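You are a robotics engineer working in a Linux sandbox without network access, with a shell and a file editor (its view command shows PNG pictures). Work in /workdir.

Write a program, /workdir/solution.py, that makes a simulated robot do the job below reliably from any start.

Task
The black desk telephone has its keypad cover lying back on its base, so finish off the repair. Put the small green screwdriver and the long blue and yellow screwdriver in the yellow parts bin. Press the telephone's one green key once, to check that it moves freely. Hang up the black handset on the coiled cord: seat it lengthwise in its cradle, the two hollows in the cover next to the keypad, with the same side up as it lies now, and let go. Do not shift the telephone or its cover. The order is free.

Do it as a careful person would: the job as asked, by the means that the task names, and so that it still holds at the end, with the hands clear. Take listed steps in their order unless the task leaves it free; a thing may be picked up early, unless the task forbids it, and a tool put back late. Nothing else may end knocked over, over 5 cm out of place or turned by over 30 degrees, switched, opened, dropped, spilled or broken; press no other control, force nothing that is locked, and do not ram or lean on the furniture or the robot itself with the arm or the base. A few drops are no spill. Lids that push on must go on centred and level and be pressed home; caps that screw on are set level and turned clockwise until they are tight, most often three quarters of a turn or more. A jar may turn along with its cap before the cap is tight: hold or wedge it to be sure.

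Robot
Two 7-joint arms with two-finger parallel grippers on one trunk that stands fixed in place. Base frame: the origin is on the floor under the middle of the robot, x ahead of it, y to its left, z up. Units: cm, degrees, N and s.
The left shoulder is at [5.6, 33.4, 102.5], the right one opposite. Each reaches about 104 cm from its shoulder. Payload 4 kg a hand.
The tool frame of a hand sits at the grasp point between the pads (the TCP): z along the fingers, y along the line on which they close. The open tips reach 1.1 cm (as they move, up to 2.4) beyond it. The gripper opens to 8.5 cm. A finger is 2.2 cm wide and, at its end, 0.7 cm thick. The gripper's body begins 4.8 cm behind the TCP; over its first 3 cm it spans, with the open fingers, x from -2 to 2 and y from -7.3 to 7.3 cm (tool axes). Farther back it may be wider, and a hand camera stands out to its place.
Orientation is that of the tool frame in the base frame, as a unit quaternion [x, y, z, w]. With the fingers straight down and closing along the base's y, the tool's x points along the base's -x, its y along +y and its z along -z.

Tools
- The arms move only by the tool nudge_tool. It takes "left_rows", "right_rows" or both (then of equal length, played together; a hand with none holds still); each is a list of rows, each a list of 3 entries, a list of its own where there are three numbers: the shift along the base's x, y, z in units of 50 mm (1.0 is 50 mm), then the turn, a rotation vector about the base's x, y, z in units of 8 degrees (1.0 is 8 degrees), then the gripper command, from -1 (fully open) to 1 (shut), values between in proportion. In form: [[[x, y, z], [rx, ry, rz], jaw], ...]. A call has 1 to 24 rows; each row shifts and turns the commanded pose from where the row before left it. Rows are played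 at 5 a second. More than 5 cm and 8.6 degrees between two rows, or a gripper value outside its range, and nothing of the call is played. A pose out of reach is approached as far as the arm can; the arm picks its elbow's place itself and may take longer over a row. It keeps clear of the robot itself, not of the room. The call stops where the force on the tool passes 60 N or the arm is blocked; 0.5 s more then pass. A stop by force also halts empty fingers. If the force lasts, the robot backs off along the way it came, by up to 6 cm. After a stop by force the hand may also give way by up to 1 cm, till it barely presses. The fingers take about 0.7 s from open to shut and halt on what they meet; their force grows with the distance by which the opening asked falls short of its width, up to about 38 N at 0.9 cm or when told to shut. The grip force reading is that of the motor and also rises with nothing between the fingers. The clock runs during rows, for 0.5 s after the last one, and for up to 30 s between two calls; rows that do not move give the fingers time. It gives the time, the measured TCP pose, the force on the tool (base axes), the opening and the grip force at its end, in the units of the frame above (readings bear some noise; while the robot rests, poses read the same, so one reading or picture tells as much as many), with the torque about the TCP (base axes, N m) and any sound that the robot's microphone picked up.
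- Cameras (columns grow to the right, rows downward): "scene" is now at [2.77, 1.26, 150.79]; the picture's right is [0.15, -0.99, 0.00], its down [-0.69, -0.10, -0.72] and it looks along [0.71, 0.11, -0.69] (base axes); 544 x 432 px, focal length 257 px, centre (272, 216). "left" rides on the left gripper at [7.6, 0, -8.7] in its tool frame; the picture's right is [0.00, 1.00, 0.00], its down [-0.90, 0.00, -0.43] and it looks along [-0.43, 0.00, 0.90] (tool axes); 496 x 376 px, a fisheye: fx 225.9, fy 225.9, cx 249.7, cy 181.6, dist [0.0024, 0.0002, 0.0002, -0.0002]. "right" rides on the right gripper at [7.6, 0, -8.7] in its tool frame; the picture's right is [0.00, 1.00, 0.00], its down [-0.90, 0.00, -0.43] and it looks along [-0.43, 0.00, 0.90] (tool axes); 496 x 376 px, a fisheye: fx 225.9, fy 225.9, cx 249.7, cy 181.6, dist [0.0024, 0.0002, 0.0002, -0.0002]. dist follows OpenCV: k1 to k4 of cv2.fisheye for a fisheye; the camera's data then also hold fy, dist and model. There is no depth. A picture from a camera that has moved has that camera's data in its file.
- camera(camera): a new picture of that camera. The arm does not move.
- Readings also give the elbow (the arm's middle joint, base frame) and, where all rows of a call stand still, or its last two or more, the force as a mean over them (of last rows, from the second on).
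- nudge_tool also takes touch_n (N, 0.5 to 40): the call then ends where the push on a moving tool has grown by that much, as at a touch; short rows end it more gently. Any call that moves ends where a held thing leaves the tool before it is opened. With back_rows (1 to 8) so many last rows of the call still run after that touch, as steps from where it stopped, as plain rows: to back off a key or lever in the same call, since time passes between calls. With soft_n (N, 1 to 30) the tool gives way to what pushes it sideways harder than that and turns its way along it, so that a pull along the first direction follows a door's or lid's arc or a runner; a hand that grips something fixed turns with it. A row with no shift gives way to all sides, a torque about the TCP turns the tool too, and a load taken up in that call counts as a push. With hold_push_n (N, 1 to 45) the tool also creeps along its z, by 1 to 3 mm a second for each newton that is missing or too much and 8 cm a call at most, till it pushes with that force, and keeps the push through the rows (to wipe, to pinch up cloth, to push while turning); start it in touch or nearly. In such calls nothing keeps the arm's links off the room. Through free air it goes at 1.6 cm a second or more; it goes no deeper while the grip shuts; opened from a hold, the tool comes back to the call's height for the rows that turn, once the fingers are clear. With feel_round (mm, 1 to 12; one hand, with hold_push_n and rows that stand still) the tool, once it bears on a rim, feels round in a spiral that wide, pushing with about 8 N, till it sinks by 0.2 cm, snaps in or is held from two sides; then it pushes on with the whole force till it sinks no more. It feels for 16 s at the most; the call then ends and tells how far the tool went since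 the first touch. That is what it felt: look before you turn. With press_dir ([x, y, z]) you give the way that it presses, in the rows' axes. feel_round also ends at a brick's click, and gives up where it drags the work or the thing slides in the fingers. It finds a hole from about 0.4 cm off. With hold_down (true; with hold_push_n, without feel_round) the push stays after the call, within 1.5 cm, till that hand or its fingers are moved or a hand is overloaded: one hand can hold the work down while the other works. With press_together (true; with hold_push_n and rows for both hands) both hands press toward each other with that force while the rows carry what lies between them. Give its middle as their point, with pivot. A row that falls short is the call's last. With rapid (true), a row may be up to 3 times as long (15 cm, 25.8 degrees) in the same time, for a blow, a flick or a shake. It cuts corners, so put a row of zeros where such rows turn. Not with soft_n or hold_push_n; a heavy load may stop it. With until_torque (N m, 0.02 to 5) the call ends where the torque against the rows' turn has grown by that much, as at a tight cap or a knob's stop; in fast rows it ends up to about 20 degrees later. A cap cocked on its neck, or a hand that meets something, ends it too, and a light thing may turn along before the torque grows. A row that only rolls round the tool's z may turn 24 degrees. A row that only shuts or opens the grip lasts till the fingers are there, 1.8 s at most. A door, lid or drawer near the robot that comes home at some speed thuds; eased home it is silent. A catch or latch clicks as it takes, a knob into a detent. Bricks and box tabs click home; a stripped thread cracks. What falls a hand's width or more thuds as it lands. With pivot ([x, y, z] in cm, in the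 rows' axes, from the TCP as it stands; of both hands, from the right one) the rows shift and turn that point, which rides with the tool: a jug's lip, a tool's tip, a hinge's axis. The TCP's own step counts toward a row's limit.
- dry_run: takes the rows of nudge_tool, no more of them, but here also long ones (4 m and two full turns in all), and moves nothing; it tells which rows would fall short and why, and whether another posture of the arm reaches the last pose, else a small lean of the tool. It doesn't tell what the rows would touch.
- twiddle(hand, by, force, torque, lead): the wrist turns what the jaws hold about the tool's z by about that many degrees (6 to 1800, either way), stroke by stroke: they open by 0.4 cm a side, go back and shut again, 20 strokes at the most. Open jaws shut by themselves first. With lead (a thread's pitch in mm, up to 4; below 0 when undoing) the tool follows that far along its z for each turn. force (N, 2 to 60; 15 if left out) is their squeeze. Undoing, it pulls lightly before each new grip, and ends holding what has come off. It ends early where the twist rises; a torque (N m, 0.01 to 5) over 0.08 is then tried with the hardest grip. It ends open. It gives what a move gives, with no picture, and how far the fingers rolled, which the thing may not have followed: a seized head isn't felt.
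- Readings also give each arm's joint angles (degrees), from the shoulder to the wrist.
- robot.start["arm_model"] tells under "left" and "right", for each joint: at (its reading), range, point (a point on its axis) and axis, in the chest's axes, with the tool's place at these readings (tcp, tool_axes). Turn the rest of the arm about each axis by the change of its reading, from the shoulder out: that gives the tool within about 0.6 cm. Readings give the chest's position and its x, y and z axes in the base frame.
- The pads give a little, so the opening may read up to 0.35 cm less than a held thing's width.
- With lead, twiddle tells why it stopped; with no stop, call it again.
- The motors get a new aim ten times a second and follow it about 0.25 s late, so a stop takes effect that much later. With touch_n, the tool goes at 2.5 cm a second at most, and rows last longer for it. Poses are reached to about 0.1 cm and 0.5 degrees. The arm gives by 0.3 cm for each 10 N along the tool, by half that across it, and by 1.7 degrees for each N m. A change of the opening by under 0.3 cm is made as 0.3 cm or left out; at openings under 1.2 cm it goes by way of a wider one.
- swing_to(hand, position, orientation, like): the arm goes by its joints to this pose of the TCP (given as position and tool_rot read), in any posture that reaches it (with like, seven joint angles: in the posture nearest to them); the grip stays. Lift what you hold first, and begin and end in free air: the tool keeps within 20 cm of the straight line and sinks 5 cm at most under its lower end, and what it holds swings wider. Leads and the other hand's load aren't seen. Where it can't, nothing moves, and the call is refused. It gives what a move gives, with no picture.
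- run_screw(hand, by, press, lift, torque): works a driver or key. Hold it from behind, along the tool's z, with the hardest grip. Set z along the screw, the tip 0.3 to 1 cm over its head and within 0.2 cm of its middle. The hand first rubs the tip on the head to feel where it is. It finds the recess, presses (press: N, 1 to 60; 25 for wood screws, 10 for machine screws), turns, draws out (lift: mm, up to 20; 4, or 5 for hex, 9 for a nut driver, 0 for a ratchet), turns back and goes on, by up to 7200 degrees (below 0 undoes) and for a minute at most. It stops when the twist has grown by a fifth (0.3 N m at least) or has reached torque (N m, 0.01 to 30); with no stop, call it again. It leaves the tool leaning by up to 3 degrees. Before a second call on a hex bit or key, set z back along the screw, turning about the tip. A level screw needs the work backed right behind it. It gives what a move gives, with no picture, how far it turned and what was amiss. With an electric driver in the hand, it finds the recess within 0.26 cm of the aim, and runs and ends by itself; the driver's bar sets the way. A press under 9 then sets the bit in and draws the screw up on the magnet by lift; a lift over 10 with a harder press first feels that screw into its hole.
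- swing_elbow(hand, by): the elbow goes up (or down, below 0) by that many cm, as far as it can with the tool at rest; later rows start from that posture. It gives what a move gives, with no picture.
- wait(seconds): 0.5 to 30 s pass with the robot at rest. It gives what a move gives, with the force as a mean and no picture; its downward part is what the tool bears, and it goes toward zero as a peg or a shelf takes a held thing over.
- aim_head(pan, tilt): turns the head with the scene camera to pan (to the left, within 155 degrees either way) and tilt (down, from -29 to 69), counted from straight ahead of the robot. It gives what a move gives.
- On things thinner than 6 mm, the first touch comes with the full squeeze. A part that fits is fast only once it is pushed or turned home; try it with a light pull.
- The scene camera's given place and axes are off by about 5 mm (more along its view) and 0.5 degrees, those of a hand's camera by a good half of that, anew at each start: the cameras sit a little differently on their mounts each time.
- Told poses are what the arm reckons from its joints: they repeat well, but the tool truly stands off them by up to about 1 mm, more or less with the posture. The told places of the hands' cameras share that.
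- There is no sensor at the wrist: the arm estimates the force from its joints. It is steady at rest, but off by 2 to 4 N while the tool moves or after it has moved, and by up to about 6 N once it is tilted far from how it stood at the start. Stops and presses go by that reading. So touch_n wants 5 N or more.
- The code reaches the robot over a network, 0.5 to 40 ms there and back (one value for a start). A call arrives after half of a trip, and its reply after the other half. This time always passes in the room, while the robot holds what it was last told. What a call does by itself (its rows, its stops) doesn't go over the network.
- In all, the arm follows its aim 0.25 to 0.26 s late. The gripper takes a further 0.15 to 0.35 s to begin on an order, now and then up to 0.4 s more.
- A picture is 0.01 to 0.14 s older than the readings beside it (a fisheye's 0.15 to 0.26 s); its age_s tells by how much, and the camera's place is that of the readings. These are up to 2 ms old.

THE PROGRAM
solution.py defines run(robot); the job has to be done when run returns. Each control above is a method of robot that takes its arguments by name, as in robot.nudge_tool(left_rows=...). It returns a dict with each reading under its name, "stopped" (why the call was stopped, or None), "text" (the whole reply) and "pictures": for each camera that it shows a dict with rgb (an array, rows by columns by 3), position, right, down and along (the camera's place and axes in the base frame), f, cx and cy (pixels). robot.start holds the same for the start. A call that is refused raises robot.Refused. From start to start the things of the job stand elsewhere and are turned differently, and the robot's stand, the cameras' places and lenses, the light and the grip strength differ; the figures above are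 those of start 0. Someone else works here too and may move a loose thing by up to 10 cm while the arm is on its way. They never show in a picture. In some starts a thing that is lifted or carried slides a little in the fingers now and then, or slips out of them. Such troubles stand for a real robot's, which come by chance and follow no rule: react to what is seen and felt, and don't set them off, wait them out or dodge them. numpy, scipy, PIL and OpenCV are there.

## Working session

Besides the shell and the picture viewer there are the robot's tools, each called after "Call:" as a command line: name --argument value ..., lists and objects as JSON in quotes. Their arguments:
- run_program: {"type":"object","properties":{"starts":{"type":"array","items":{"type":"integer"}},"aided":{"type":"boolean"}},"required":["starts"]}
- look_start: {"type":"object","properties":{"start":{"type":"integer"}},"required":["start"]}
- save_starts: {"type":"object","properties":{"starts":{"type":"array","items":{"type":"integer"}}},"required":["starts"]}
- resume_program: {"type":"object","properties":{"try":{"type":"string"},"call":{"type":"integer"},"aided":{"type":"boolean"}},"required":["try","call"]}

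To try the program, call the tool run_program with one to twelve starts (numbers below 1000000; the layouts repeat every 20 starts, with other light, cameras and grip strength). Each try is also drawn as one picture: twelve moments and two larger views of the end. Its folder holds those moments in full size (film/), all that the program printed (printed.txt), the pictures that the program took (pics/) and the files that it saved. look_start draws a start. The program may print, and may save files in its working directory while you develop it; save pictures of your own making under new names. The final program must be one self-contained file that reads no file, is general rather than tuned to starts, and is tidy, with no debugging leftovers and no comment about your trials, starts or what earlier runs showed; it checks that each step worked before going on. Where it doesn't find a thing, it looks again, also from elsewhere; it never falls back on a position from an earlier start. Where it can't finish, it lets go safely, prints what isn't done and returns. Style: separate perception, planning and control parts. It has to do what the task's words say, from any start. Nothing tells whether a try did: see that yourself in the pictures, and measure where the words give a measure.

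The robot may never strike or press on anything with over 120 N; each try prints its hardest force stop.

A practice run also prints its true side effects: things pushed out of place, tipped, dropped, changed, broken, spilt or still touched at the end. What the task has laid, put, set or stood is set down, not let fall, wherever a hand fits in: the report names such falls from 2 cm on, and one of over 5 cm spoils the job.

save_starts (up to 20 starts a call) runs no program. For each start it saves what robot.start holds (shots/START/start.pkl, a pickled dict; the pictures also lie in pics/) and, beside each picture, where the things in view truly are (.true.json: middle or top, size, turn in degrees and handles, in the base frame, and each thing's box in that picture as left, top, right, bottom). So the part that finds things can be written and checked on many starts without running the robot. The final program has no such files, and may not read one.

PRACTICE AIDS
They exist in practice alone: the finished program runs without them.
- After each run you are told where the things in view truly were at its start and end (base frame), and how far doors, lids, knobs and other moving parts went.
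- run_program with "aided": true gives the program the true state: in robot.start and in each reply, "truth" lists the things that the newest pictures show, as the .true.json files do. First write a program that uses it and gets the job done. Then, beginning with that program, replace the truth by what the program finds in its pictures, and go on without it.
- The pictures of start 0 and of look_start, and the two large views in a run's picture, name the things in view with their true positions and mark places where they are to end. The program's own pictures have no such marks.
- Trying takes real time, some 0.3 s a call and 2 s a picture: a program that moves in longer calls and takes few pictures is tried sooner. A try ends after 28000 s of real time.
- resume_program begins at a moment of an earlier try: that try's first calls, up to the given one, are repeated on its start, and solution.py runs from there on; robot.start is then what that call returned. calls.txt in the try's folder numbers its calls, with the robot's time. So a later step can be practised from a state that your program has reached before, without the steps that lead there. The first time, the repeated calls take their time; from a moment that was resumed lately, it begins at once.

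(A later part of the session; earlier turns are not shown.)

View /workdir/view/a.png

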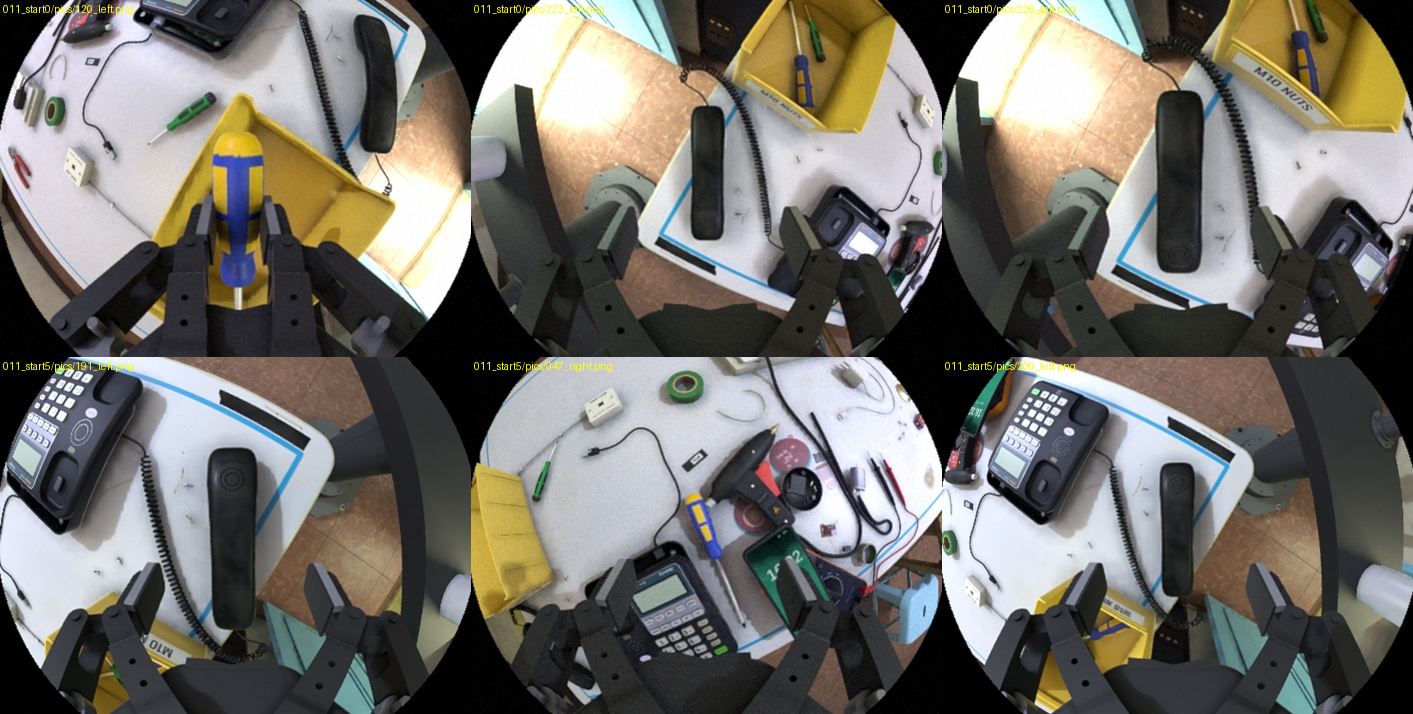

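```bash
cd /workdir && ls . src dev && wc -l src/* && cat dev/build.sh && cat src/a_geometry.py src/b_shapes.py
```

```text
.:
dev
pics
runs
shots
solution.py
src
start0
view

dev:
build.sh
colstat.py
ed.py
exp1.py
exp2.py
exp3.py
exp4.py
geo.py
hooks.py
kin.py
layouts.py
lib.py
log.sh
m1.py
m2.py
m3.py
m4.py
m5.py
m6.py
mont.py
motion.py
mount2L.npy
mounts2.npz
phys1.py
plantest.py
summ.py
t1.py
t2.py
t3.py
t4.py
t5.py
t6.py
t7.py
t8.py
t9.py

src:
a_geometry.py
b_shapes.py
c_perception.py
d_planning.py
e_control.py
f_job.py
   96 src/a_geometry.py
  176 src/b_shapes.py
  457 src/c_perception.py
  346 src/d_planning.py
  151 src/e_control.py
  373 src/f_job.py
 1599 total
#!/bin/bash
cd /workdir
if [ "$1" = final ]; then cat src/[a-f]_*.py > solution.py; else cat src/[a-f]_*.py dev/hooks.py > solution.py; fi
python -c "import ast,sys; ast.parse(open('solution.py').read())" && python -c "import solution" && wc -l solution.py
"""Finish the telephone repair: press the green key, stow both screwdrivers, hang up the handset.

The parts, in order: geometry, shapes, perception, planning, control and the job itself.
Lengths are in cm, angles in degrees, and a pose is a 4 x 4 matrix in the robot's base frame.
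"""
import contextlib
import copy
import itertools
from dataclasses import dataclass
from functools import lru_cache

import cv2
import numpy as np
from numpy.linalg import inv, norm
from scipy import ndimage
from scipy.optimize import least_squares
from scipy.spatial.transform import Rotation

# ======================================================================================
# Geometry
# ======================================================================================


def shift(x=0.0, y=0.0, z=0.0):
    """The pose of a translation; arrays give a stack of poses."""
    offset = np.stack(np.broadcast_arrays(x, y, z), -1)
    pose = np.tile(np.eye(4), offset.shape[:-1] + (1, 1))
    pose[..., :3, 3] = offset
    return pose


def turn(axis, degrees):
    """The pose of a rotation about "x", "y" or "z"; an array gives a stack of poses."""
    i, j = {"x": (1, 2), "y": (2, 0), "z": (0, 1)}[axis]
    angle = np.radians(degrees)
    pose = np.tile(np.eye(4), np.shape(angle) + (1, 1))
    pose[..., i, i] = pose[..., j, j] = np.cos(angle)
    pose[..., j, i], pose[..., i, j] = np.sin(angle), -np.sin(angle)
    return pose


def rigid(position, rotation):
    pose = shift(*position)
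    pose[:3, :3] = rotation.as_matrix()
    return pose


def twist(values):
    """The pose of three shifts and a rotation vector."""
    return rigid(values[:3], Rotation.from_rotvec(values[3:], degrees=True))


def origin(pose):
    return pose[..., :3, 3]


def rotation_of(pose):
    return Rotation.from_matrix(pose[..., :3, :3])


def heading(pose):
    return np.degrees(np.arctan2(pose[..., 1, 0], pose[..., 0, 0]))


def mapped(pose, points):
    """Rows of points, taken from the frame of each pose to the frame around it."""
    return np.asarray(points, float) @ np.swapaxes(pose[..., :3, :3], -1, -2) + pose[..., None, :3, 3]


def apart(a, b):
    """The distance and the angle between two poses."""
    return norm(origin(a) - origin(b)), np.degrees(rotation_of(inv(a) @ b).magnitude())


def wrapped(degrees):
    return (degrees + 180.0) % 360.0 - 180.0


def combinations(*choices):
    """Every combination of the choices, as one flat array for each."""
    return [grid.ravel() for grid in np.meshgrid(*choices, indexing="ij")]


def along_line(corners, step=1.0):
    """Points at most a step apart on the line through the corners."""
    corners = np.asarray(corners, float)
    pieces = [np.linspace(a, b, int(norm(b - a) / step) + 1, endpoint=False)
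              for a, b in zip(corners, corners[1:])]
    return np.vstack(pieces + [corners[-1:]])


def tool_pose(position, yaw, lean=0.0, roll=0.0):
    """Fingers down, the camera's side toward yaw, the tips swung toward that side by lean."""
    return shift(*position) @ turn("z", yaw) @ turn("x", roll) @ turn("y", -lean) @ turn("x", 180.0)


# ======================================================================================
# Shapes: what the hand and the things look like, each in its own frame
# ======================================================================================

TABLE = 75.0
WIDE_OPEN = 8.5
CAMERA_MOUNT = shift(7.6, 0.0, -8.7) @ turn("y", -25.5) @ turn("z", 90.0)


def finger_reach(opening):
    """How far the tips stand beyond the TCP."""
    return np.sqrt(5.75 ** 2 - (opening / 2 - 0.57) ** 2) - 3.3


def finger_outline(opening):
    """Corners (half thickness, y, z) along a finger's outside, from its pad to the palm."""
    pad, tip = opening / 2, finger_reach(opening)
    swing = np.radians(40.06) - np.arcsin((pad - 0.57) / 5.75)
    knuckle_y = 3.81 + 3.15 * np.cos(swing) + 0.41 * np.sin(swing)
    knuckle_z = -8.35 + 3.15 * np.sin(swing) - 0.41 * np.cos(swing)
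    return np.array([(1.1, pad, tip), (1.1, pad + 0.75, tip), (1.1, pad + 0.8, tip - 2.6),
                     (1.5, pad + 3.15, tip - 4.7), (1.5, knuckle_y, knuckle_z + 0.4),
                     (1.5, knuckle_y, knuckle_z - 0.5), (1.5, 3.75, -9.3)])


def mirrored(points, sides=(1, -1)):
    return np.vstack([np.asarray(points) * (x, y, 1) for y in sides for x in (1, -1)])


@lru_cache(maxsize=None)
def hand_points(opening):
    """Points on the edges of the fingers, palm, wrist and cameras."""
    ring = np.radians(np.arange(0, 91, 30))
    rings = [np.c_[radius * np.cos(ring), radius * np.sin(ring), np.full(len(ring), z)]
             for radius, z in ((3.75, -9.5), (3.75, -12.0), (4.7, -14.0), (4.7, -17.0), (4.7, -21.0))]
    boxes = [(6.6, 1.5, -9.6), (9.2, 1.5, -8.3), (10.2, 1.5, -10.4), (5.0, 1.5, -10.5),
             (-5.4, 2.0, -8.1), (-5.4, 2.0, -12.2), (-2.8, 2.0, -8.1), (7.5, 4.5, -14.0), (7.5, 4.5, -17.0)]
    return np.vstack([mirrored(along_line(finger_outline(opening), 1.2)), mirrored(np.vstack(rings)),
                      boxes, np.multiply(boxes, (1, -1, 1))])


def hand_pieces(opening):
    """The corners of convex pieces that cover what a hand's camera sees of its own hand."""
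    outline = finger_outline(opening)
    _, pad, tip = outline[0]
    finger = (np.vstack([outline[:3], (1.1, pad, tip - 3.9)]),
              np.vstack([outline[2:], (1.95, pad + 0.1, tip - 4.1), (1.95, 0.7, -8.3)]))
    palm = mirrored([(2.0, 3.0, -5.7), (3.75, 3.75, -9.3)])
    return [mirrored(piece, (side,)) for piece in finger for side in (1, -1)] + [palm]


def corners_of(box):
    """The corners of a box, which is given by its lowest and its highest one."""
    return np.array(list(itertools.product(*np.transpose(box))))


@dataclass(eq=False)
class Shape:
    """A loose thing as a union of balls (x, y, z, radius), long in x.

    grips gives the places on that axis where it may be taken, the best first, and its width there.
    """
    name: str
    colour: str
    body: np.ndarray
    width: float
    grips: dict
    rest_height: float
    droop: float

    @property
    def parts(self):
        return [self.body]

    @property
    def boxes(self):
        return [((part[:, :3] - part[:, 3:]).min(0), (part[:, :3] + part[:, 3:]).max(0)) for part in self.parts]

    @property
    def edges(self):
        """Points on the long edges of the boxes around it."""
        return np.vstack([along_line(ends, 2.0) for box in self.boxes for ends in zip(*np.split(corners_of(box), 2))])

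    def lying(self, x, y, yaw, floor=TABLE):
        return shift(x, y, floor + self.rest_height) @ turn("z", yaw) @ turn("y", self.droop)

    def gaps(self, pose, eye, rays):
        """By how much each ray from the eye misses what has the thing's colour; negative where it hits."""
        centres = mapped(pose, self.body[:, :3]) - eye
        return (np.sqrt(np.maximum((centres ** 2).sum(1) - (rays @ centres.T) ** 2, 0)) - self.body[:, 3]).min(1)


@dataclass(eq=False)
class Screwdriver(Shape):
    """The body is the handle, whose cap and inlays have the trim colour; x runs toward the tip."""
    trim: str
    cap_edge: float
    shaft: np.ndarray

    @property
    def parts(self):
        return [self.body, self.shaft]

    def gaps(self, pose, eye, rays):
        start, ways = mapped(inv(pose), [eye])[0], rays @ pose[:3, :3]
        across = norm(ways[:, 1:], axis=1)
        nearest = -(ways[:, 1:] @ start[1:]) / across
        depth = np.sqrt(np.maximum(self.body[0, 3] ** 2 + nearest ** 2 - start[1:] @ start[1:], 0))
        into_cap = (self.cap_edge - start[0]) * across - (nearest - depth) * ways[:, 0]
        return np.maximum(super().gaps(pose, eye, rays), into_cap)


def turned_profile(*profile):
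    """Balls that fill a round part, from pairs (x, radius)."""
    x, radius = along_line(profile, 0.35).T
    return np.c_[x, 0 * x, 0 * x, radius]


def rounded_bar(radius, *sections):
    """Balls that fill a bar with rounded edges, from sections (x, half width, top, bottom)."""
    return np.array([(x, y, z, radius) for x, half, top, bottom in along_line(sections, 0.8)
                     for y in np.linspace(radius - half, half - radius, 5)
                     for z in np.linspace(top - radius, bottom + radius, 1 + int(top - bottom > 2.2 * radius))])


BLUE = Screwdriver("blue screwdriver", "blue",
                   turned_profile((-9.6, 1.38), (-8.0, 1.34), (-5.5, 1.18), (-3.6, 0.96), (-2.54, 1.12)),
                   width=2.7, grips={-6.5: 2.75, -5.7: 2.7, -7.3: 2.8, 0.8: 0.6, 2.5: 0.6}, rest_height=0.9, droop=3.0,
                   trim="yellow", cap_edge=-9.95, shaft=turned_profile((-1.4, 0.3), (10.7, 0.3)))
GREEN = Screwdriver("green screwdriver", "green",
                    turned_profile((-5.25, 0.77), (-0.4, 0.77), (0.7, 0.5), (1.36, 0.53)),
                    width=1.55, grips=dict.fromkeys((-2.2, -1.2, -3.2, -4.2), 1.55), rest_height=0.63, droop=3.0,
                    trim="dark", cap_edge=-5.2, shaft=turned_profile((1.8, 0.15), (5.8, 0.15)))

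# The handset's frame is in the middle of its bar; x runs toward the earpiece.
HANDSET = Shape("handset", "dark",
                rounded_bar(0.95, (-8.67, 2.03, -0.45, -2.57), (-7.45, 2.22, -0.05, -3.0), (-5.3, 2.24, 0.1, -2.8),
                            (-3.55, 2.13, 0.55, -1.35), (0.0, 2.1, 1.0, -0.9), (3.15, 2.18, 0.72, -1.4),
                            (5.0, 2.32, 0.36, -3.0), (7.75, 2.42, -0.23, -3.0), (8.62, 2.14, -0.42, -2.56)),
                width=4.4, grips={0.0: 4.4}, rest_height=3.0, droop=0.0)


class Bin:
    """The bin's frame is on the table under its middle; y runs from its low front to its back."""
    name, colour = "parts bin", "yellow"
    HEIGHT, FRONT_HEIGHT, FLOOR = 12.5, 6.5, 0.3
    INNER_X, INNER_Y, LEDGE_Y = 6.95, 11.1, 10.2
    body = mirrored([(7.15, 11.3, 0.0), (7.5, 11.65, HEIGHT)])
    boxes = [((-7.5, -11.75, 0.0), (7.5, 11.75, HEIGHT))]

    def gaps(self, pose, eye, rays):
        corners = mapped(pose, self.body) - eye
        normals = np.array([np.cross(a, b) for a, b in itertools.permutations(corners, 2)])
        normals /= norm(normals, axis=1, keepdims=True)
        outward = normals[(normals @ corners.T < 1e-6).all(1)]
        return (rays @ outward.T).max(1) * norm(corners, axis=1).mean()


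class Phone:
    """The telephone's frame is on the table under its cover's middle; y runs from the keys to the display."""
    name = "telephone"
    KEY_PLANE = shift(z=3.97) @ turn("x", 5.0)
    KEY_TRAVEL = 0.3
    # Each key's x, y, width and length in that plane; the green one comes first.
    KEYS = np.array([(6.31, -6.6, 1.93, 1.06)]
                    + [(x, y, 1.75, 1.27) for x in (-0.66, 1.57, 3.8) for y in (-6.7, -4.87, -3.03, -1.19)]
                    + [(6.31, y, 1.5, 0.82) for y in (-4.92, -3.59, -2.27, -0.94)])
    GREEN_KEY = KEY_PLANE @ shift(*KEYS[0, :2])
    KEYPAD = KEY_PLANE @ shift(3.0, -3.8)
    # The pose of the handset in the cradle's two hollows.
    CRADLE = shift(-5.3, -1.15, 2.8) @ turn("x", 5.0) @ turn("z", 90.0) @ shift(z=HANDSET.rest_height)
    boxes = [((-8.75, -8.9, 0.0), (8.75, 9.1, 3.7)), ((-8.2, -0.8, 0.0), (8.2, 8.8, 4.5)),
             ((-8.8, -7.0, 0.0), (9.0, 11.4, 3.4))]


BIN, PHONE = Bin(), Phone()
```

```bash
cd /workdir && cat src/c_perception.py
```

```text
# ======================================================================================
# Perception: from pictures to the poses of things
# ======================================================================================

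WORK_AREA = (62.0, 8.0, 60.0)  # x, y and radius of what the arms can reach on the table

# How far a thing may shift along and turn about each of its axes in a fit.
ON_TABLE = (3.0, 3.0, 0.0, 0.0, 0.0, 20.0)
IN_FINGERS = (1.5, 0.15, 0.4, 0.0, 3.0, 1.0)
AS_TAKEN = (1.5, 0.15, 0.0, 0.0, 0.0, 1.0)


def morphed(mask, operation, radius):
    disc = cv2.getStructuringElement(cv2.MORPH_ELLIPSE, (2 * radius + 1, 2 * radius + 1))
    return cv2.morphologyEx(mask.astype(np.uint8), operation, disc) > 0


def convex_patches(mask):
    """Each patch of a mask, filled out to its convex hull."""
    filled = np.zeros(mask.shape, np.uint8)
    for contour in cv2.findContours(mask.astype(np.uint8), cv2.RETR_EXTERNAL, cv2.CHAIN_APPROX_SIMPLE)[0]:
        cv2.fillConvexPoly(filled, cv2.convexHull(contour), 1)
    return filled > 0


def plane_grid(frame, half, cell):
    """A square of points in a frame's xy plane; rows follow y and columns x."""
    steps = np.arange(-round(half / cell), round(half / cell) + 1) * cell
    x, y = np.meshgrid(steps, steps)
    return origin(frame) + x[..., None] * frame[:3, 0] + y[..., None] * frame[:3, 1]


class View:
    """A picture with its camera; blocked marks the pixels that are not to be used."""

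    def __init__(self, picture, mount_error=np.eye(4)):
        axes = np.transpose([picture[name] for name in ("right", "down", "along")])
        self.told = rigid(picture["position"], Rotation.from_matrix(axes))
        self.pose = self.told @ mount_error
        self.eye = origin(self.pose)
        self.focal = np.array([picture["f"], picture.get("fy", picture["f"])])
        self.centre = np.array([picture["cx"], picture["cy"]])
        self.fisheye = np.r_[1.0, picture["dist"]] if picture.get("model") == "fisheye" else None
        rgb = cv2.GaussianBlur(np.asarray(picture["rgb"], np.float32), (0, 0), 0.6)
        self.rgb = rgb / self.white(rgb)
        self.pixels = np.stack(np.indices(rgb.shape[:2])[::-1], -1)
        self.blocked = np.zeros(rgb.shape[:2], bool)
        self.area = WORK_AREA
        if self.fisheye is not None:
            self.blocked = norm(self.pixels - self.centre, axis=-1) > rgb.shape[1] / 2 - 8
            self.area = (*(self.eye + 15.0 * self.pose[:3, 2])[:2], 32.0)

    @staticmethod
    def white(rgb):
        """The colour of the white table, as the mean of the brighter among the nearly grey pixels."""
        level = rgb.max(-1)
        grey = (rgb.min(-1) > 0.78 * level) & (level > 90)
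        if grey.mean() < 0.02:
            return np.percentile(level, 98)
        low, high = np.percentile(level[grey], (50, 85))
        return rgb[grey & (level >= low) & (level <= high)].mean(0)

    def project(self, points, pose=None):
        pose = self.pose if pose is None else pose
        local = (points - origin(pose)) @ pose[:3, :3]
        if self.fisheye is None:
            return self.centre + self.focal * local[..., :2] / np.maximum(local[..., 2:], 1e-3)
        radius = norm(local[..., :2], axis=-1, keepdims=True) + 1e-9
        angle = np.arctan2(radius, local[..., 2:])
        return self.centre + self.focal * local[..., :2] * angle * np.polyval(self.fisheye[::-1], angle ** 2) / radius

    def rays(self, pixels):
        flat = (pixels - self.centre) / self.focal
        radius = norm(flat, axis=-1, keepdims=True) + 1e-9
        angle = np.arctan(radius) if self.fisheye is None else radius / np.polyval(self.fisheye[::-1], radius ** 2)
        return np.concatenate([flat / radius * np.sin(angle), np.cos(angle)], -1) @ self.pose[:3, :3].T

    def pixel_size(self, solid, pose):
        return norm(mapped(pose, solid.body[:, :3]).mean(0) - self.eye) / self.focal[0]

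    def sample(self, image, points):
        """The image's values where a row or a grid of points shows; 0 beyond its border."""
        pixels = np.float32(self.project(points)).reshape(-1, points.shape[-2], 2)
        return cv2.remap(np.float32(image), pixels, None, cv2.INTER_LINEAR).reshape(points.shape[:-1])

    def covered(self, pieces):
        """The pixels behind convex pieces, each given by its corners."""
        mask = np.zeros(self.blocked.shape, np.uint8)
        for corners in pieces:
            edges = np.vstack([np.linspace(a, b, 7) for a, b in itertools.combinations(corners, 2)])
            edges = edges[(edges - self.eye) @ self.pose[:3, 2] > 0]
            if len(edges):
                cv2.fillConvexPoly(mask, cv2.convexHull(np.int32(self.project(edges).clip(-1e4, 1e4))), 1)
        return morphed(mask, cv2.MORPH_DILATE, 4)

    def without(self, pieces):
        view = copy.copy(self)
        view.blocked = self.blocked | self.covered(pieces)
        return view

    def mask(self, colour):
        red, green, blue = np.moveaxis(self.rgb, -1, 0)
        level, spread = self.rgb.mean(-1), np.ptp(self.rgb, axis=-1)
        if colour == "yellow":
            mask = (green - blue > np.maximum(0.22 * red, 1.3 * (red - green)) + 0.015) & (green < 1.08 * red)
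        elif colour == "blue":
            mask = blue - np.maximum(red, green) > np.maximum(0.3 * blue, 0.12)
        elif colour == "green":
            mask = green - np.maximum(red, blue) > np.maximum(0.17 * green, 0.045)
        elif colour == "white":
            surroundings = ndimage.grey_closing(level, 7)
            mask = (level > np.maximum(0.4, 0.85 * surroundings)) & (spread < 0.28 * level)
        else:
            mask = (level < 0.4) & (spread < 0.15)
        return mask & ~self.blocked


def pieces_of(solid, pose):
    return [mapped(pose, corners_of(box)) for box in solid.boxes]


def matches(view, image, template, cell, height, area, yaws, count):
    """The places (x, y, yaw, score) where an image, seen from above, is most like a template."""
    flat = view.sample(image, plane_grid(shift(*area[:2], height), area[2], cell))
    middle, found = len(flat) // 2, []
    floor_of_contrast = np.float32(np.indices(flat.shape).sum(0) % 2 * 0.1)
    for yaw in yaws:
        turned = cv2.warpAffine(flat, cv2.getRotationMatrix2D((middle, middle), float(yaw), 1.0), flat.shape)
        scores = cv2.matchTemplate(turned + floor_of_contrast, template, cv2.TM_CCOEFF_NORMED)
        for _ in range(count):
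            _, score, _, corner = cv2.minMaxLoc(scores)
            cv2.circle(scores, corner, min(template.shape), -1.0, -1)
            local = (np.add(corner, np.array(template.shape[::-1]) // 2) - middle) * cell
            found.append((*(area[:2] + turn("z", yaw)[:2, :2] @ local), yaw, score))
    kept = []
    for place in sorted(found, key=lambda place: -place[3]):
        if len(kept) < count and all(np.hypot(place[0] - x, place[1] - y) > 4 for x, y, *_ in kept):
            kept.append(place)
    return kept


# ---- loose things and the bin: by their outlines ----


def silhouette(view, solid, pose):
    """The pixels of the solid's colour, with the marks on it filled in and thin lines left out."""
    mask, pixel = view.mask(solid.colour), view.pixel_size(solid, pose)
    if solid is HANDSET:
        return morphed(morphed(mask, cv2.MORPH_OPEN, int(0.6 / pixel) + 1), cv2.MORPH_CLOSE, 2)
    if isinstance(solid, Screwdriver):
        mask |= convex_patches(morphed(mask, cv2.MORPH_CLOSE, 2)) & view.mask(solid.trim)
    return ndimage.binary_fill_holes(morphed(mask, cv2.MORPH_CLOSE, int(0.4 / pixel) + 1))


def close_by(view, solid, pose, pixels, margin):
    """Which pixels look at most a margin past the ball around the solid."""
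    points = mapped(pose, solid.body[:, :3])
    middle = points.mean(0)
    return norm(np.cross(view.rays(pixels), middle - view.eye), axis=-1) < norm(points - middle, axis=1).max() + margin


def fit_outline(view, solid, pose, freedom, reach=1.5):
    """Moves a solid till its outline lies on the edge of its colour, which is looked for within reach."""
    mask = silhouette(view, solid, pose)
    usable = ~morphed(view.blocked, cv2.MORPH_DILATE, 2)
    inner, outer = [], []
    for step in ((0, 1), (0, -1), (1, 0), (-1, 0)):
        edge = view.pixels[mask & usable & ~ndimage.shift(mask, step, order=0, mode="nearest")]
        inner.append(edge)
        outer.append(edge - step[::-1])
    inner, outer = np.vstack(inner), np.vstack(outer)
    near = np.flatnonzero(close_by(view, solid, pose, inner, 2.0 + 2 * reach))
    inner, outer = (pixels[near[::len(near) // 800 + 1]] for pixels in (inner, outer))
    inner, outer, between = view.rays(inner), view.rays(outer), view.rays((inner + outer) / 2)

    free, pixel = np.flatnonzero(freedom), view.pixel_size(solid, pose)
    middle = shift(solid.body[:, 0].mean())

    def posed(values):
        motion = np.zeros(6)
        motion[free] = values[:-1] * np.take(freedom, free)
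        return pose @ middle @ twist(motion) @ inv(middle)

    # The last value is by how much the colour spreads beyond the true outline.
    values = np.zeros(len(free) + 1)
    for band in np.geomspace(reach, max(0.2, 2 * pixel), 4):
        inside, outside = (solid.gaps(posed(values), view.eye, rays) for rays in (inner, outer))
        rays = between[(np.abs(inside) < band) & (outside > inside)]
        if len(rays) < 12:
            break

        def errors(values, rays=rays, scale=band / 3):
            gaps = (solid.gaps(posed(values), view.eye, rays) - 0.3 * pixel * values[-1]) / scale
            return np.r_[np.sign(gaps) * np.sqrt(np.log1p(gaps ** 2)), values]

        values = least_squares(errors, values, diff_step=1e-3, max_nfev=15, xtol=1e-3).x
    return posed(values)


def agreement(view, solid, pose):
    """How well a solid fills a patch of its colour and no more, from 0 to 1; 0 if it is mostly hidden."""
    stride = 1 if view.fisheye is None else 2
    pixels = view.pixels[::stride, ::stride].reshape(-1, 2)
    column, row = pixels[close_by(view, solid, pose, pixels, 2.5)].T
    gaps, pixel = solid.gaps(pose, view.eye, view.rays(np.c_[column, row])), view.pixel_size(solid, pose)
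    shown, coloured = ~view.blocked[row, column], silhouette(view, solid, pose)[row, column]
    inside, around = gaps < -0.5 * pixel, shown & (gaps > 0.1 + pixel) & (gaps < 0.6 + 2 * pixel)
    in_frame = view.sample(np.ones(view.blocked.shape), mapped(pose, solid.body[:, :3])).mean()
    if (inside & shown).sum() < 12 or in_frame * shown[inside].mean() < 0.3:
        return 0.0
    return max(coloured[inside & shown].mean() - coloured[around].sum() / max(around.sum(), 1), 0.0)


def end_evidence(view, shape, pose):
    """How much speaks for a thing lying this way round: a screwdriver's cap, the handset's cord."""
    if shape is HANDSET:
        beyond = np.stack(combinations(np.arange(10.3, 12.5, 0.2), np.arange(-1.5, 1.6, 0.15), -2.2), -1)
        at_cord, at_ear = (view.sample(view.mask("dark"), mapped(pose, beyond * (side, 1, 1))).mean()
                           for side in (-1, 1))
        return np.clip(5 * (at_cord - at_ear), -1, 1)
    x, y = np.meshgrid(shape.cap_edge - np.arange(0.3, 1.2, 0.2), np.linspace(-0.3, 0.3, 5))
    cap = mapped(pose, np.stack([x, y, 0 * x + 0.7 * shape.body[0, 3]], -1))
    return view.sample(view.mask(shape.trim), cap).mean(0).max()


def refit_lying(view, shape, pose):
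    """A lying thing's pose, fitted from a guess, and how well it agrees with the picture."""
    pose = fit_outline(view, shape, pose, ON_TABLE)
    pose = shape.lying(*origin(pose)[:2], heading(pose))
    return pose, agreement(view, shape, pose)


def detect_lying(view, shape, earlier=None):
    """The pose of a thing that lies on the table, or None; in doubt it points the way it did earlier."""
    cell, middle = shape.width / 9, shape.body[:, 0].mean()
    grid = plane_grid(shift(middle), np.ptp(shape.body[:, 0]) / 2 + shape.width / 2 + 1.0, cell)
    grid = grid[np.abs(grid[:, 0, 1]) < shape.width / 2 + 1.0]
    template = np.float32((norm(grid[..., None, :2] - shape.body[:, :2], axis=-1) < shape.body[:, 3]).any(-1))
    centre = shape.lying(*view.area[:2], 0.0)
    image = view.mask("dark") if shape is HANDSET else silhouette(view, shape, centre)
    found = []
    for x, y, yaw, likeness in matches(view, image, template, cell, origin(centre)[2], view.area, range(0, 180, 10), 3):
        for way in (yaw, yaw + 180) if likeness > 0.5 else ():
            pose, fit = refit_lying(view, shape, shape.lying(x, y, way) @ shift(-middle))
            as_before = earlier is not None and apart(pose, earlier)[0] < 12 and apart(pose, earlier)[1] < 45
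            found.append((likeness + fit + 0.3 * end_evidence(view, shape, pose) + 0.15 * as_before, pose))
    score, pose = max(found, key=lambda pair: pair[0], default=(0.0, None))
    return pose if score > 1.55 else None


def fit_held(view, shape, pose):
    """The pose of a thing that may have slid or pivoted in the fingers, or None if it does not show there."""
    middle = shift(shape.body[:, 0].mean())
    found = []
    for slide, pitch in itertools.product((0.0, 2.5, -2.5), (0, 18, -18, 40, -40)):
        fitted = fit_outline(view, shape, pose @ middle @ shift(slide) @ turn("y", pitch) @ inv(middle), IN_FINGERS)
        found.append((agreement(view, shape, fitted) - 0.01 * abs(slide) - 0.001 * abs(pitch), fitted))
        if found[0][0] > 0.88:
            break
    score, fitted = max(found, key=lambda pair: pair[0])
    if score < 0.5:
        return None
    # One camera tells height and pitch only roughly, so small changes of them are not believed.
    motion = inv(pose @ middle) @ fitted @ middle
    if abs(motion[2, 3]) < 0.55 and apart(pose, fitted)[1] < 5.5:
        return fit_outline(view, shape, pose, AS_TAKEN)
    return fitted


def detect_bin(view, earlier=None):
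    """The pose of the bin, or None; its front is the end with the label and the gap above it."""
    if earlier is not None:
        pose = fit_outline(view, BIN, earlier, ON_TABLE)
        if agreement(view, BIN, pose) > 0.8:
            return pose
    yellow = view.mask("yellow")
    labels, count = ndimage.label(morphed(yellow, cv2.MORPH_OPEN, 2))
    found = []
    for label in 1 + np.argsort(-np.bincount(labels.ravel(), minlength=count + 1)[1:])[:3]:
        ray = view.rays(view.pixels[labels == label].mean(0))
        x, y, _ = view.eye + ray * (TABLE + BIN.HEIGHT / 2 - view.eye[2]) / min(ray[2], -0.05)
        seen_area = (labels == label).sum() * view.pixel_size(BIN, shift(x, y, TABLE)) ** 2
        if seen_area > 100 and np.hypot(x - view.area[0], y - view.area[1]) < view.area[2]:
            poses = [fit_outline(view, BIN, shift(x, y, TABLE) @ turn("z", yaw), ON_TABLE, 4.0)
                     for yaw in range(0, 180, 30)]
            found += [(agreement(view, BIN, pose), pose) for pose in poses]
    score, pose = max(found, key=lambda pair: pair[0], default=(0.0, None))
    if score < 0.7:
        return None
    ways = (pose, pose @ turn("z", 180.0))
    if earlier is not None:
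        return min(ways, key=lambda way: apart(way, earlier)[1])
    front = np.stack(combinations(np.arange(-5, 5.1, 0.5), -11.6, np.arange(2, 11.6, 0.5)), -1)
    return max(ways, key=lambda way: view.sample(~yellow & ~view.blocked, mapped(way, front)).mean())


def showing_in_bin(view, shape, bin_pose):
    """Points of a screwdriver's handle on the bin's floor; none if too little of it shows."""
    cell = 0.2
    grid = plane_grid(shift(z=BIN.FLOOR + shape.rest_height), BIN.INNER_Y, cell)
    points = mapped(bin_pose, grid[np.abs(grid[..., 0]) < BIN.INNER_X])
    points = points[view.sample(view.mask(shape.colour), points) > 0.5]
    return points[::8] if len(points) * cell ** 2 > shape.width else points[:0]


# ---- the telephone: by its keys ----


def keypad_template(cell):
    """The brightness of the telephone's cover, seen from above."""
    x, y, _ = np.moveaxis(plane_grid(np.eye(4), round(8.4 / cell) * cell, cell / 3), -1, 0)
    picture = np.full(x.shape, 0.2, np.float32)
    patches = [(3.1, 1.85, 9.2, 3.3, 0.7), (3.1, 6.0, 9.2, 5.0, 0.4), (3.1, 5.6, 7.4, 3.0, 0.85),
               (-5.1, -3.0, 1.6, 1.0, 0.9)] + [(*key, 0.85) for key in PHONE.KEYS]
    for middle_x, middle_y, width, length, level in patches:
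        picture[(np.abs(x - middle_x) < width / 2) & (np.abs(y - middle_y) < length / 2)] = level
    return cv2.blur(picture, (3, 3))[::3, ::3].copy()


def detect_phone(view):
    """The rough pose of the telephone, or None; from close by, its keys must show one by one."""
    level = np.where(view.blocked, 0.3, np.minimum(view.rgb.max(-1), 1.0))
    height = TABLE + origin(PHONE.KEYPAD)[2]
    x, y, yaw, _ = matches(view, level, keypad_template(0.4), 0.4, height, view.area, range(0, 360, 8), 1)[0]
    x, y, yaw, score = matches(view, level, keypad_template(0.2), 0.2, height, (x, y, 11.0), yaw + np.arange(-8, 9), 1)[0]
    pose = shift(x, y, TABLE) @ turn("z", yaw)
    return pose if score > 0.5 and (view.fisheye is None or key_pixels(view, pose)) else None


def key_pixels(view, phone):
    """The pixel of each key's middle, by its number, for the keys that show whole; empty if they are few."""
    cell = 0.04
    grid = plane_grid(phone @ PHONE.KEYPAD, 5.6, cell)
    level, hidden = view.sample(view.rgb.max(-1), grid), view.sample(~view.blocked, grid) < 0.99
    low, high = np.percentile(level, (15, 92))
    bright = morphed(level > low + 0.42 * (high - low), cv2.MORPH_CLOSE, 2)
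    labels, count = ndimage.label(morphed(ndimage.binary_fill_holes(bright), cv2.MORPH_OPEN, 2))
    found = {}
    for label in range(1, count + 1):
        key = convex_patches(labels == label)
        middle = grid[key].mean(0)
        offsets = norm(PHONE.KEYS[:, :2] - mapped(inv(phone @ PHONE.KEY_PLANE), [middle])[0, :2], axis=1)
        number = np.argmin(offsets)
        share = key.sum() * cell ** 2 / PHONE.KEYS[number, 2:].prod()
        if offsets[number] < 0.6 and 0.7 < share < 1.3 and not hidden[morphed(key, cv2.MORPH_DILATE, 3)].any():
            found[number] = view.project(middle)
    return found if len(found) >= 8 else {}


def fit_keypad(sightings, phone):
    """The telephone's pose, and how each hand's camera sits off its told place, from (side, view, key pixels)."""
    sides = sorted({side for side, *_ in sightings})
    keys = mapped(PHONE.KEY_PLANE, PHONE.KEYS[:, :3] * (1, 1, 0))

    def unpack(values):
        mount_errors = {side: twist(row * (0.2, 0.2, 0.35, 0.3, 0.3, 0.3))
                        for side, row in zip(sides, values[3:].reshape(-1, 6))}
        return phone @ shift(*values[:2]) @ turn("z", 5 * values[2]), mount_errors

    def errors(values):
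        pose, mount_errors = unpack(values)
        offsets = [view.project(mapped(pose, keys[list(pixels)]), view.told @ mount_errors[side]) - list(pixels.values())
                   for side, view, pixels in sightings]
        return np.r_[np.concatenate(offsets).ravel() / 0.7, values]

    return unpack(least_squares(errors, np.zeros(3 + 6 * len(sides)), loss="soft_l1").x)


def shows_hung_up(view, phone):
    """Whether the handset's mouth end stands out over the telephone's front, as it does from the cradle."""
    end = np.stack(combinations(np.arange(-8.8, -7.5, 0.2), np.arange(-1.2, 1.3, 0.2), -0.3), -1)
    cradle = phone @ PHONE.CRADLE
    return view.sample(view.mask("dark"), mapped(cradle, end)).mean() > 0.8 and bool(key_pixels(view, phone))


# ---- everything together ----


class Clutter:
    """A map of where the table is bare, each cell from the picture that shows it best."""
    CELL, HEIGHT = 0.25, 5.5

    def __init__(self):
        self.grid = plane_grid(shift(*WORK_AREA[:2], TABLE), WORK_AREA[2], self.CELL)
        self.blur = np.full(self.grid.shape[:2], 60.0)
        self.bare, self.taken = np.zeros((2, *self.blur.shape), bool)
        self.rooms, self.heights = np.zeros((2, *self.blur.shape))

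    def add(self, view, known_pieces):
        """Takes in a picture; the table counts as bare under the known loose things."""
        blur = ((self.grid - view.eye) ** 2).sum(-1) / (view.eye[2] - TABLE)
        better = (blur < 1.3 * self.blur) & (view.sample(~view.blocked, self.grid) > 0.99)
        bare = view.sample(view.mask("white") | view.covered(known_pieces), self.grid) > 0.5
        self.blur[better] = np.minimum(self.blur, blur)[better]
        self.bare[better], self.taken[better] = bare[better], ~bare[better]
        self.rooms = ndimage.distance_transform_edt(self.bare) * self.CELL
        self.heights = np.minimum(2.0 * ndimage.distance_transform_edt(self.taken) * self.CELL, self.HEIGHT)

    def cells(self, points):
        index = np.rint((points[..., :2] - self.grid[0, 0, :2]) / self.CELL).astype(int).clip(0, len(self.grid) - 1)
        return index[..., 1], index[..., 0]

    def room(self, points):
        """How far the table is bare around each point."""
        return self.rooms[self.cells(points)]

    def top(self, points):
        """How high something may stand at each point, judged by how wide it is."""
        return TABLE + self.heights[self.cells(points)]


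class Scene:
    """What is known of the bench: the poses of the things on it and the clutter between them."""

    def __init__(self):
        self.poses, self.in_bin, self.sightings = {}, {}, []
        self.clutter = Clutter()

    def pieces(self, *solids):
        return [piece for solid in solids if solid in self.poses for piece in pieces_of(solid, self.poses[solid])]

    def locate(self, view, solid):
        """Looks for a thing in a picture and keeps its pose; returns whether it shows."""
        if solid is PHONE:
            pose = detect_phone(view)
        elif solid is BIN:
            pose = detect_bin(view, self.poses.get(BIN))
        else:
            view = view.without(self.pieces(PHONE)) if solid is HANDSET else view
            pose = detect_lying(view, solid, self.poses.get(solid))
        if pose is not None:
            self.poses[solid] = pose
        return pose is not None

    def map_clutter(self, view):
        self.clutter.add(view.without(self.pieces(PHONE, BIN)), self.pieces(BLUE, GREEN, HANDSET))

    def measure_keypad(self, side, view):
        """Refines the telephone's pose by a hand's picture; returns the cameras' mount errors, or None."""
        phone = self.poses[PHONE]
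        pixels = key_pixels(view, phone) if self.sightings else {}
        if not pixels:
            phone = detect_phone(view)
            if phone is None:
                return None
            pixels = key_pixels(view, phone)
            if apart(phone, self.poses[PHONE])[0] > 1.5:
                self.sightings.clear()
        self.sightings.append((side, view, pixels))
        self.poses[PHONE], mount_errors = fit_keypad(self.sightings, phone)
        return mount_errors

    def look_into_bin(self, view):
        self.in_bin = {shape: points for shape in (BLUE, GREEN)
                       if len(points := showing_in_bin(view, shape, self.poses[BIN]))}
```

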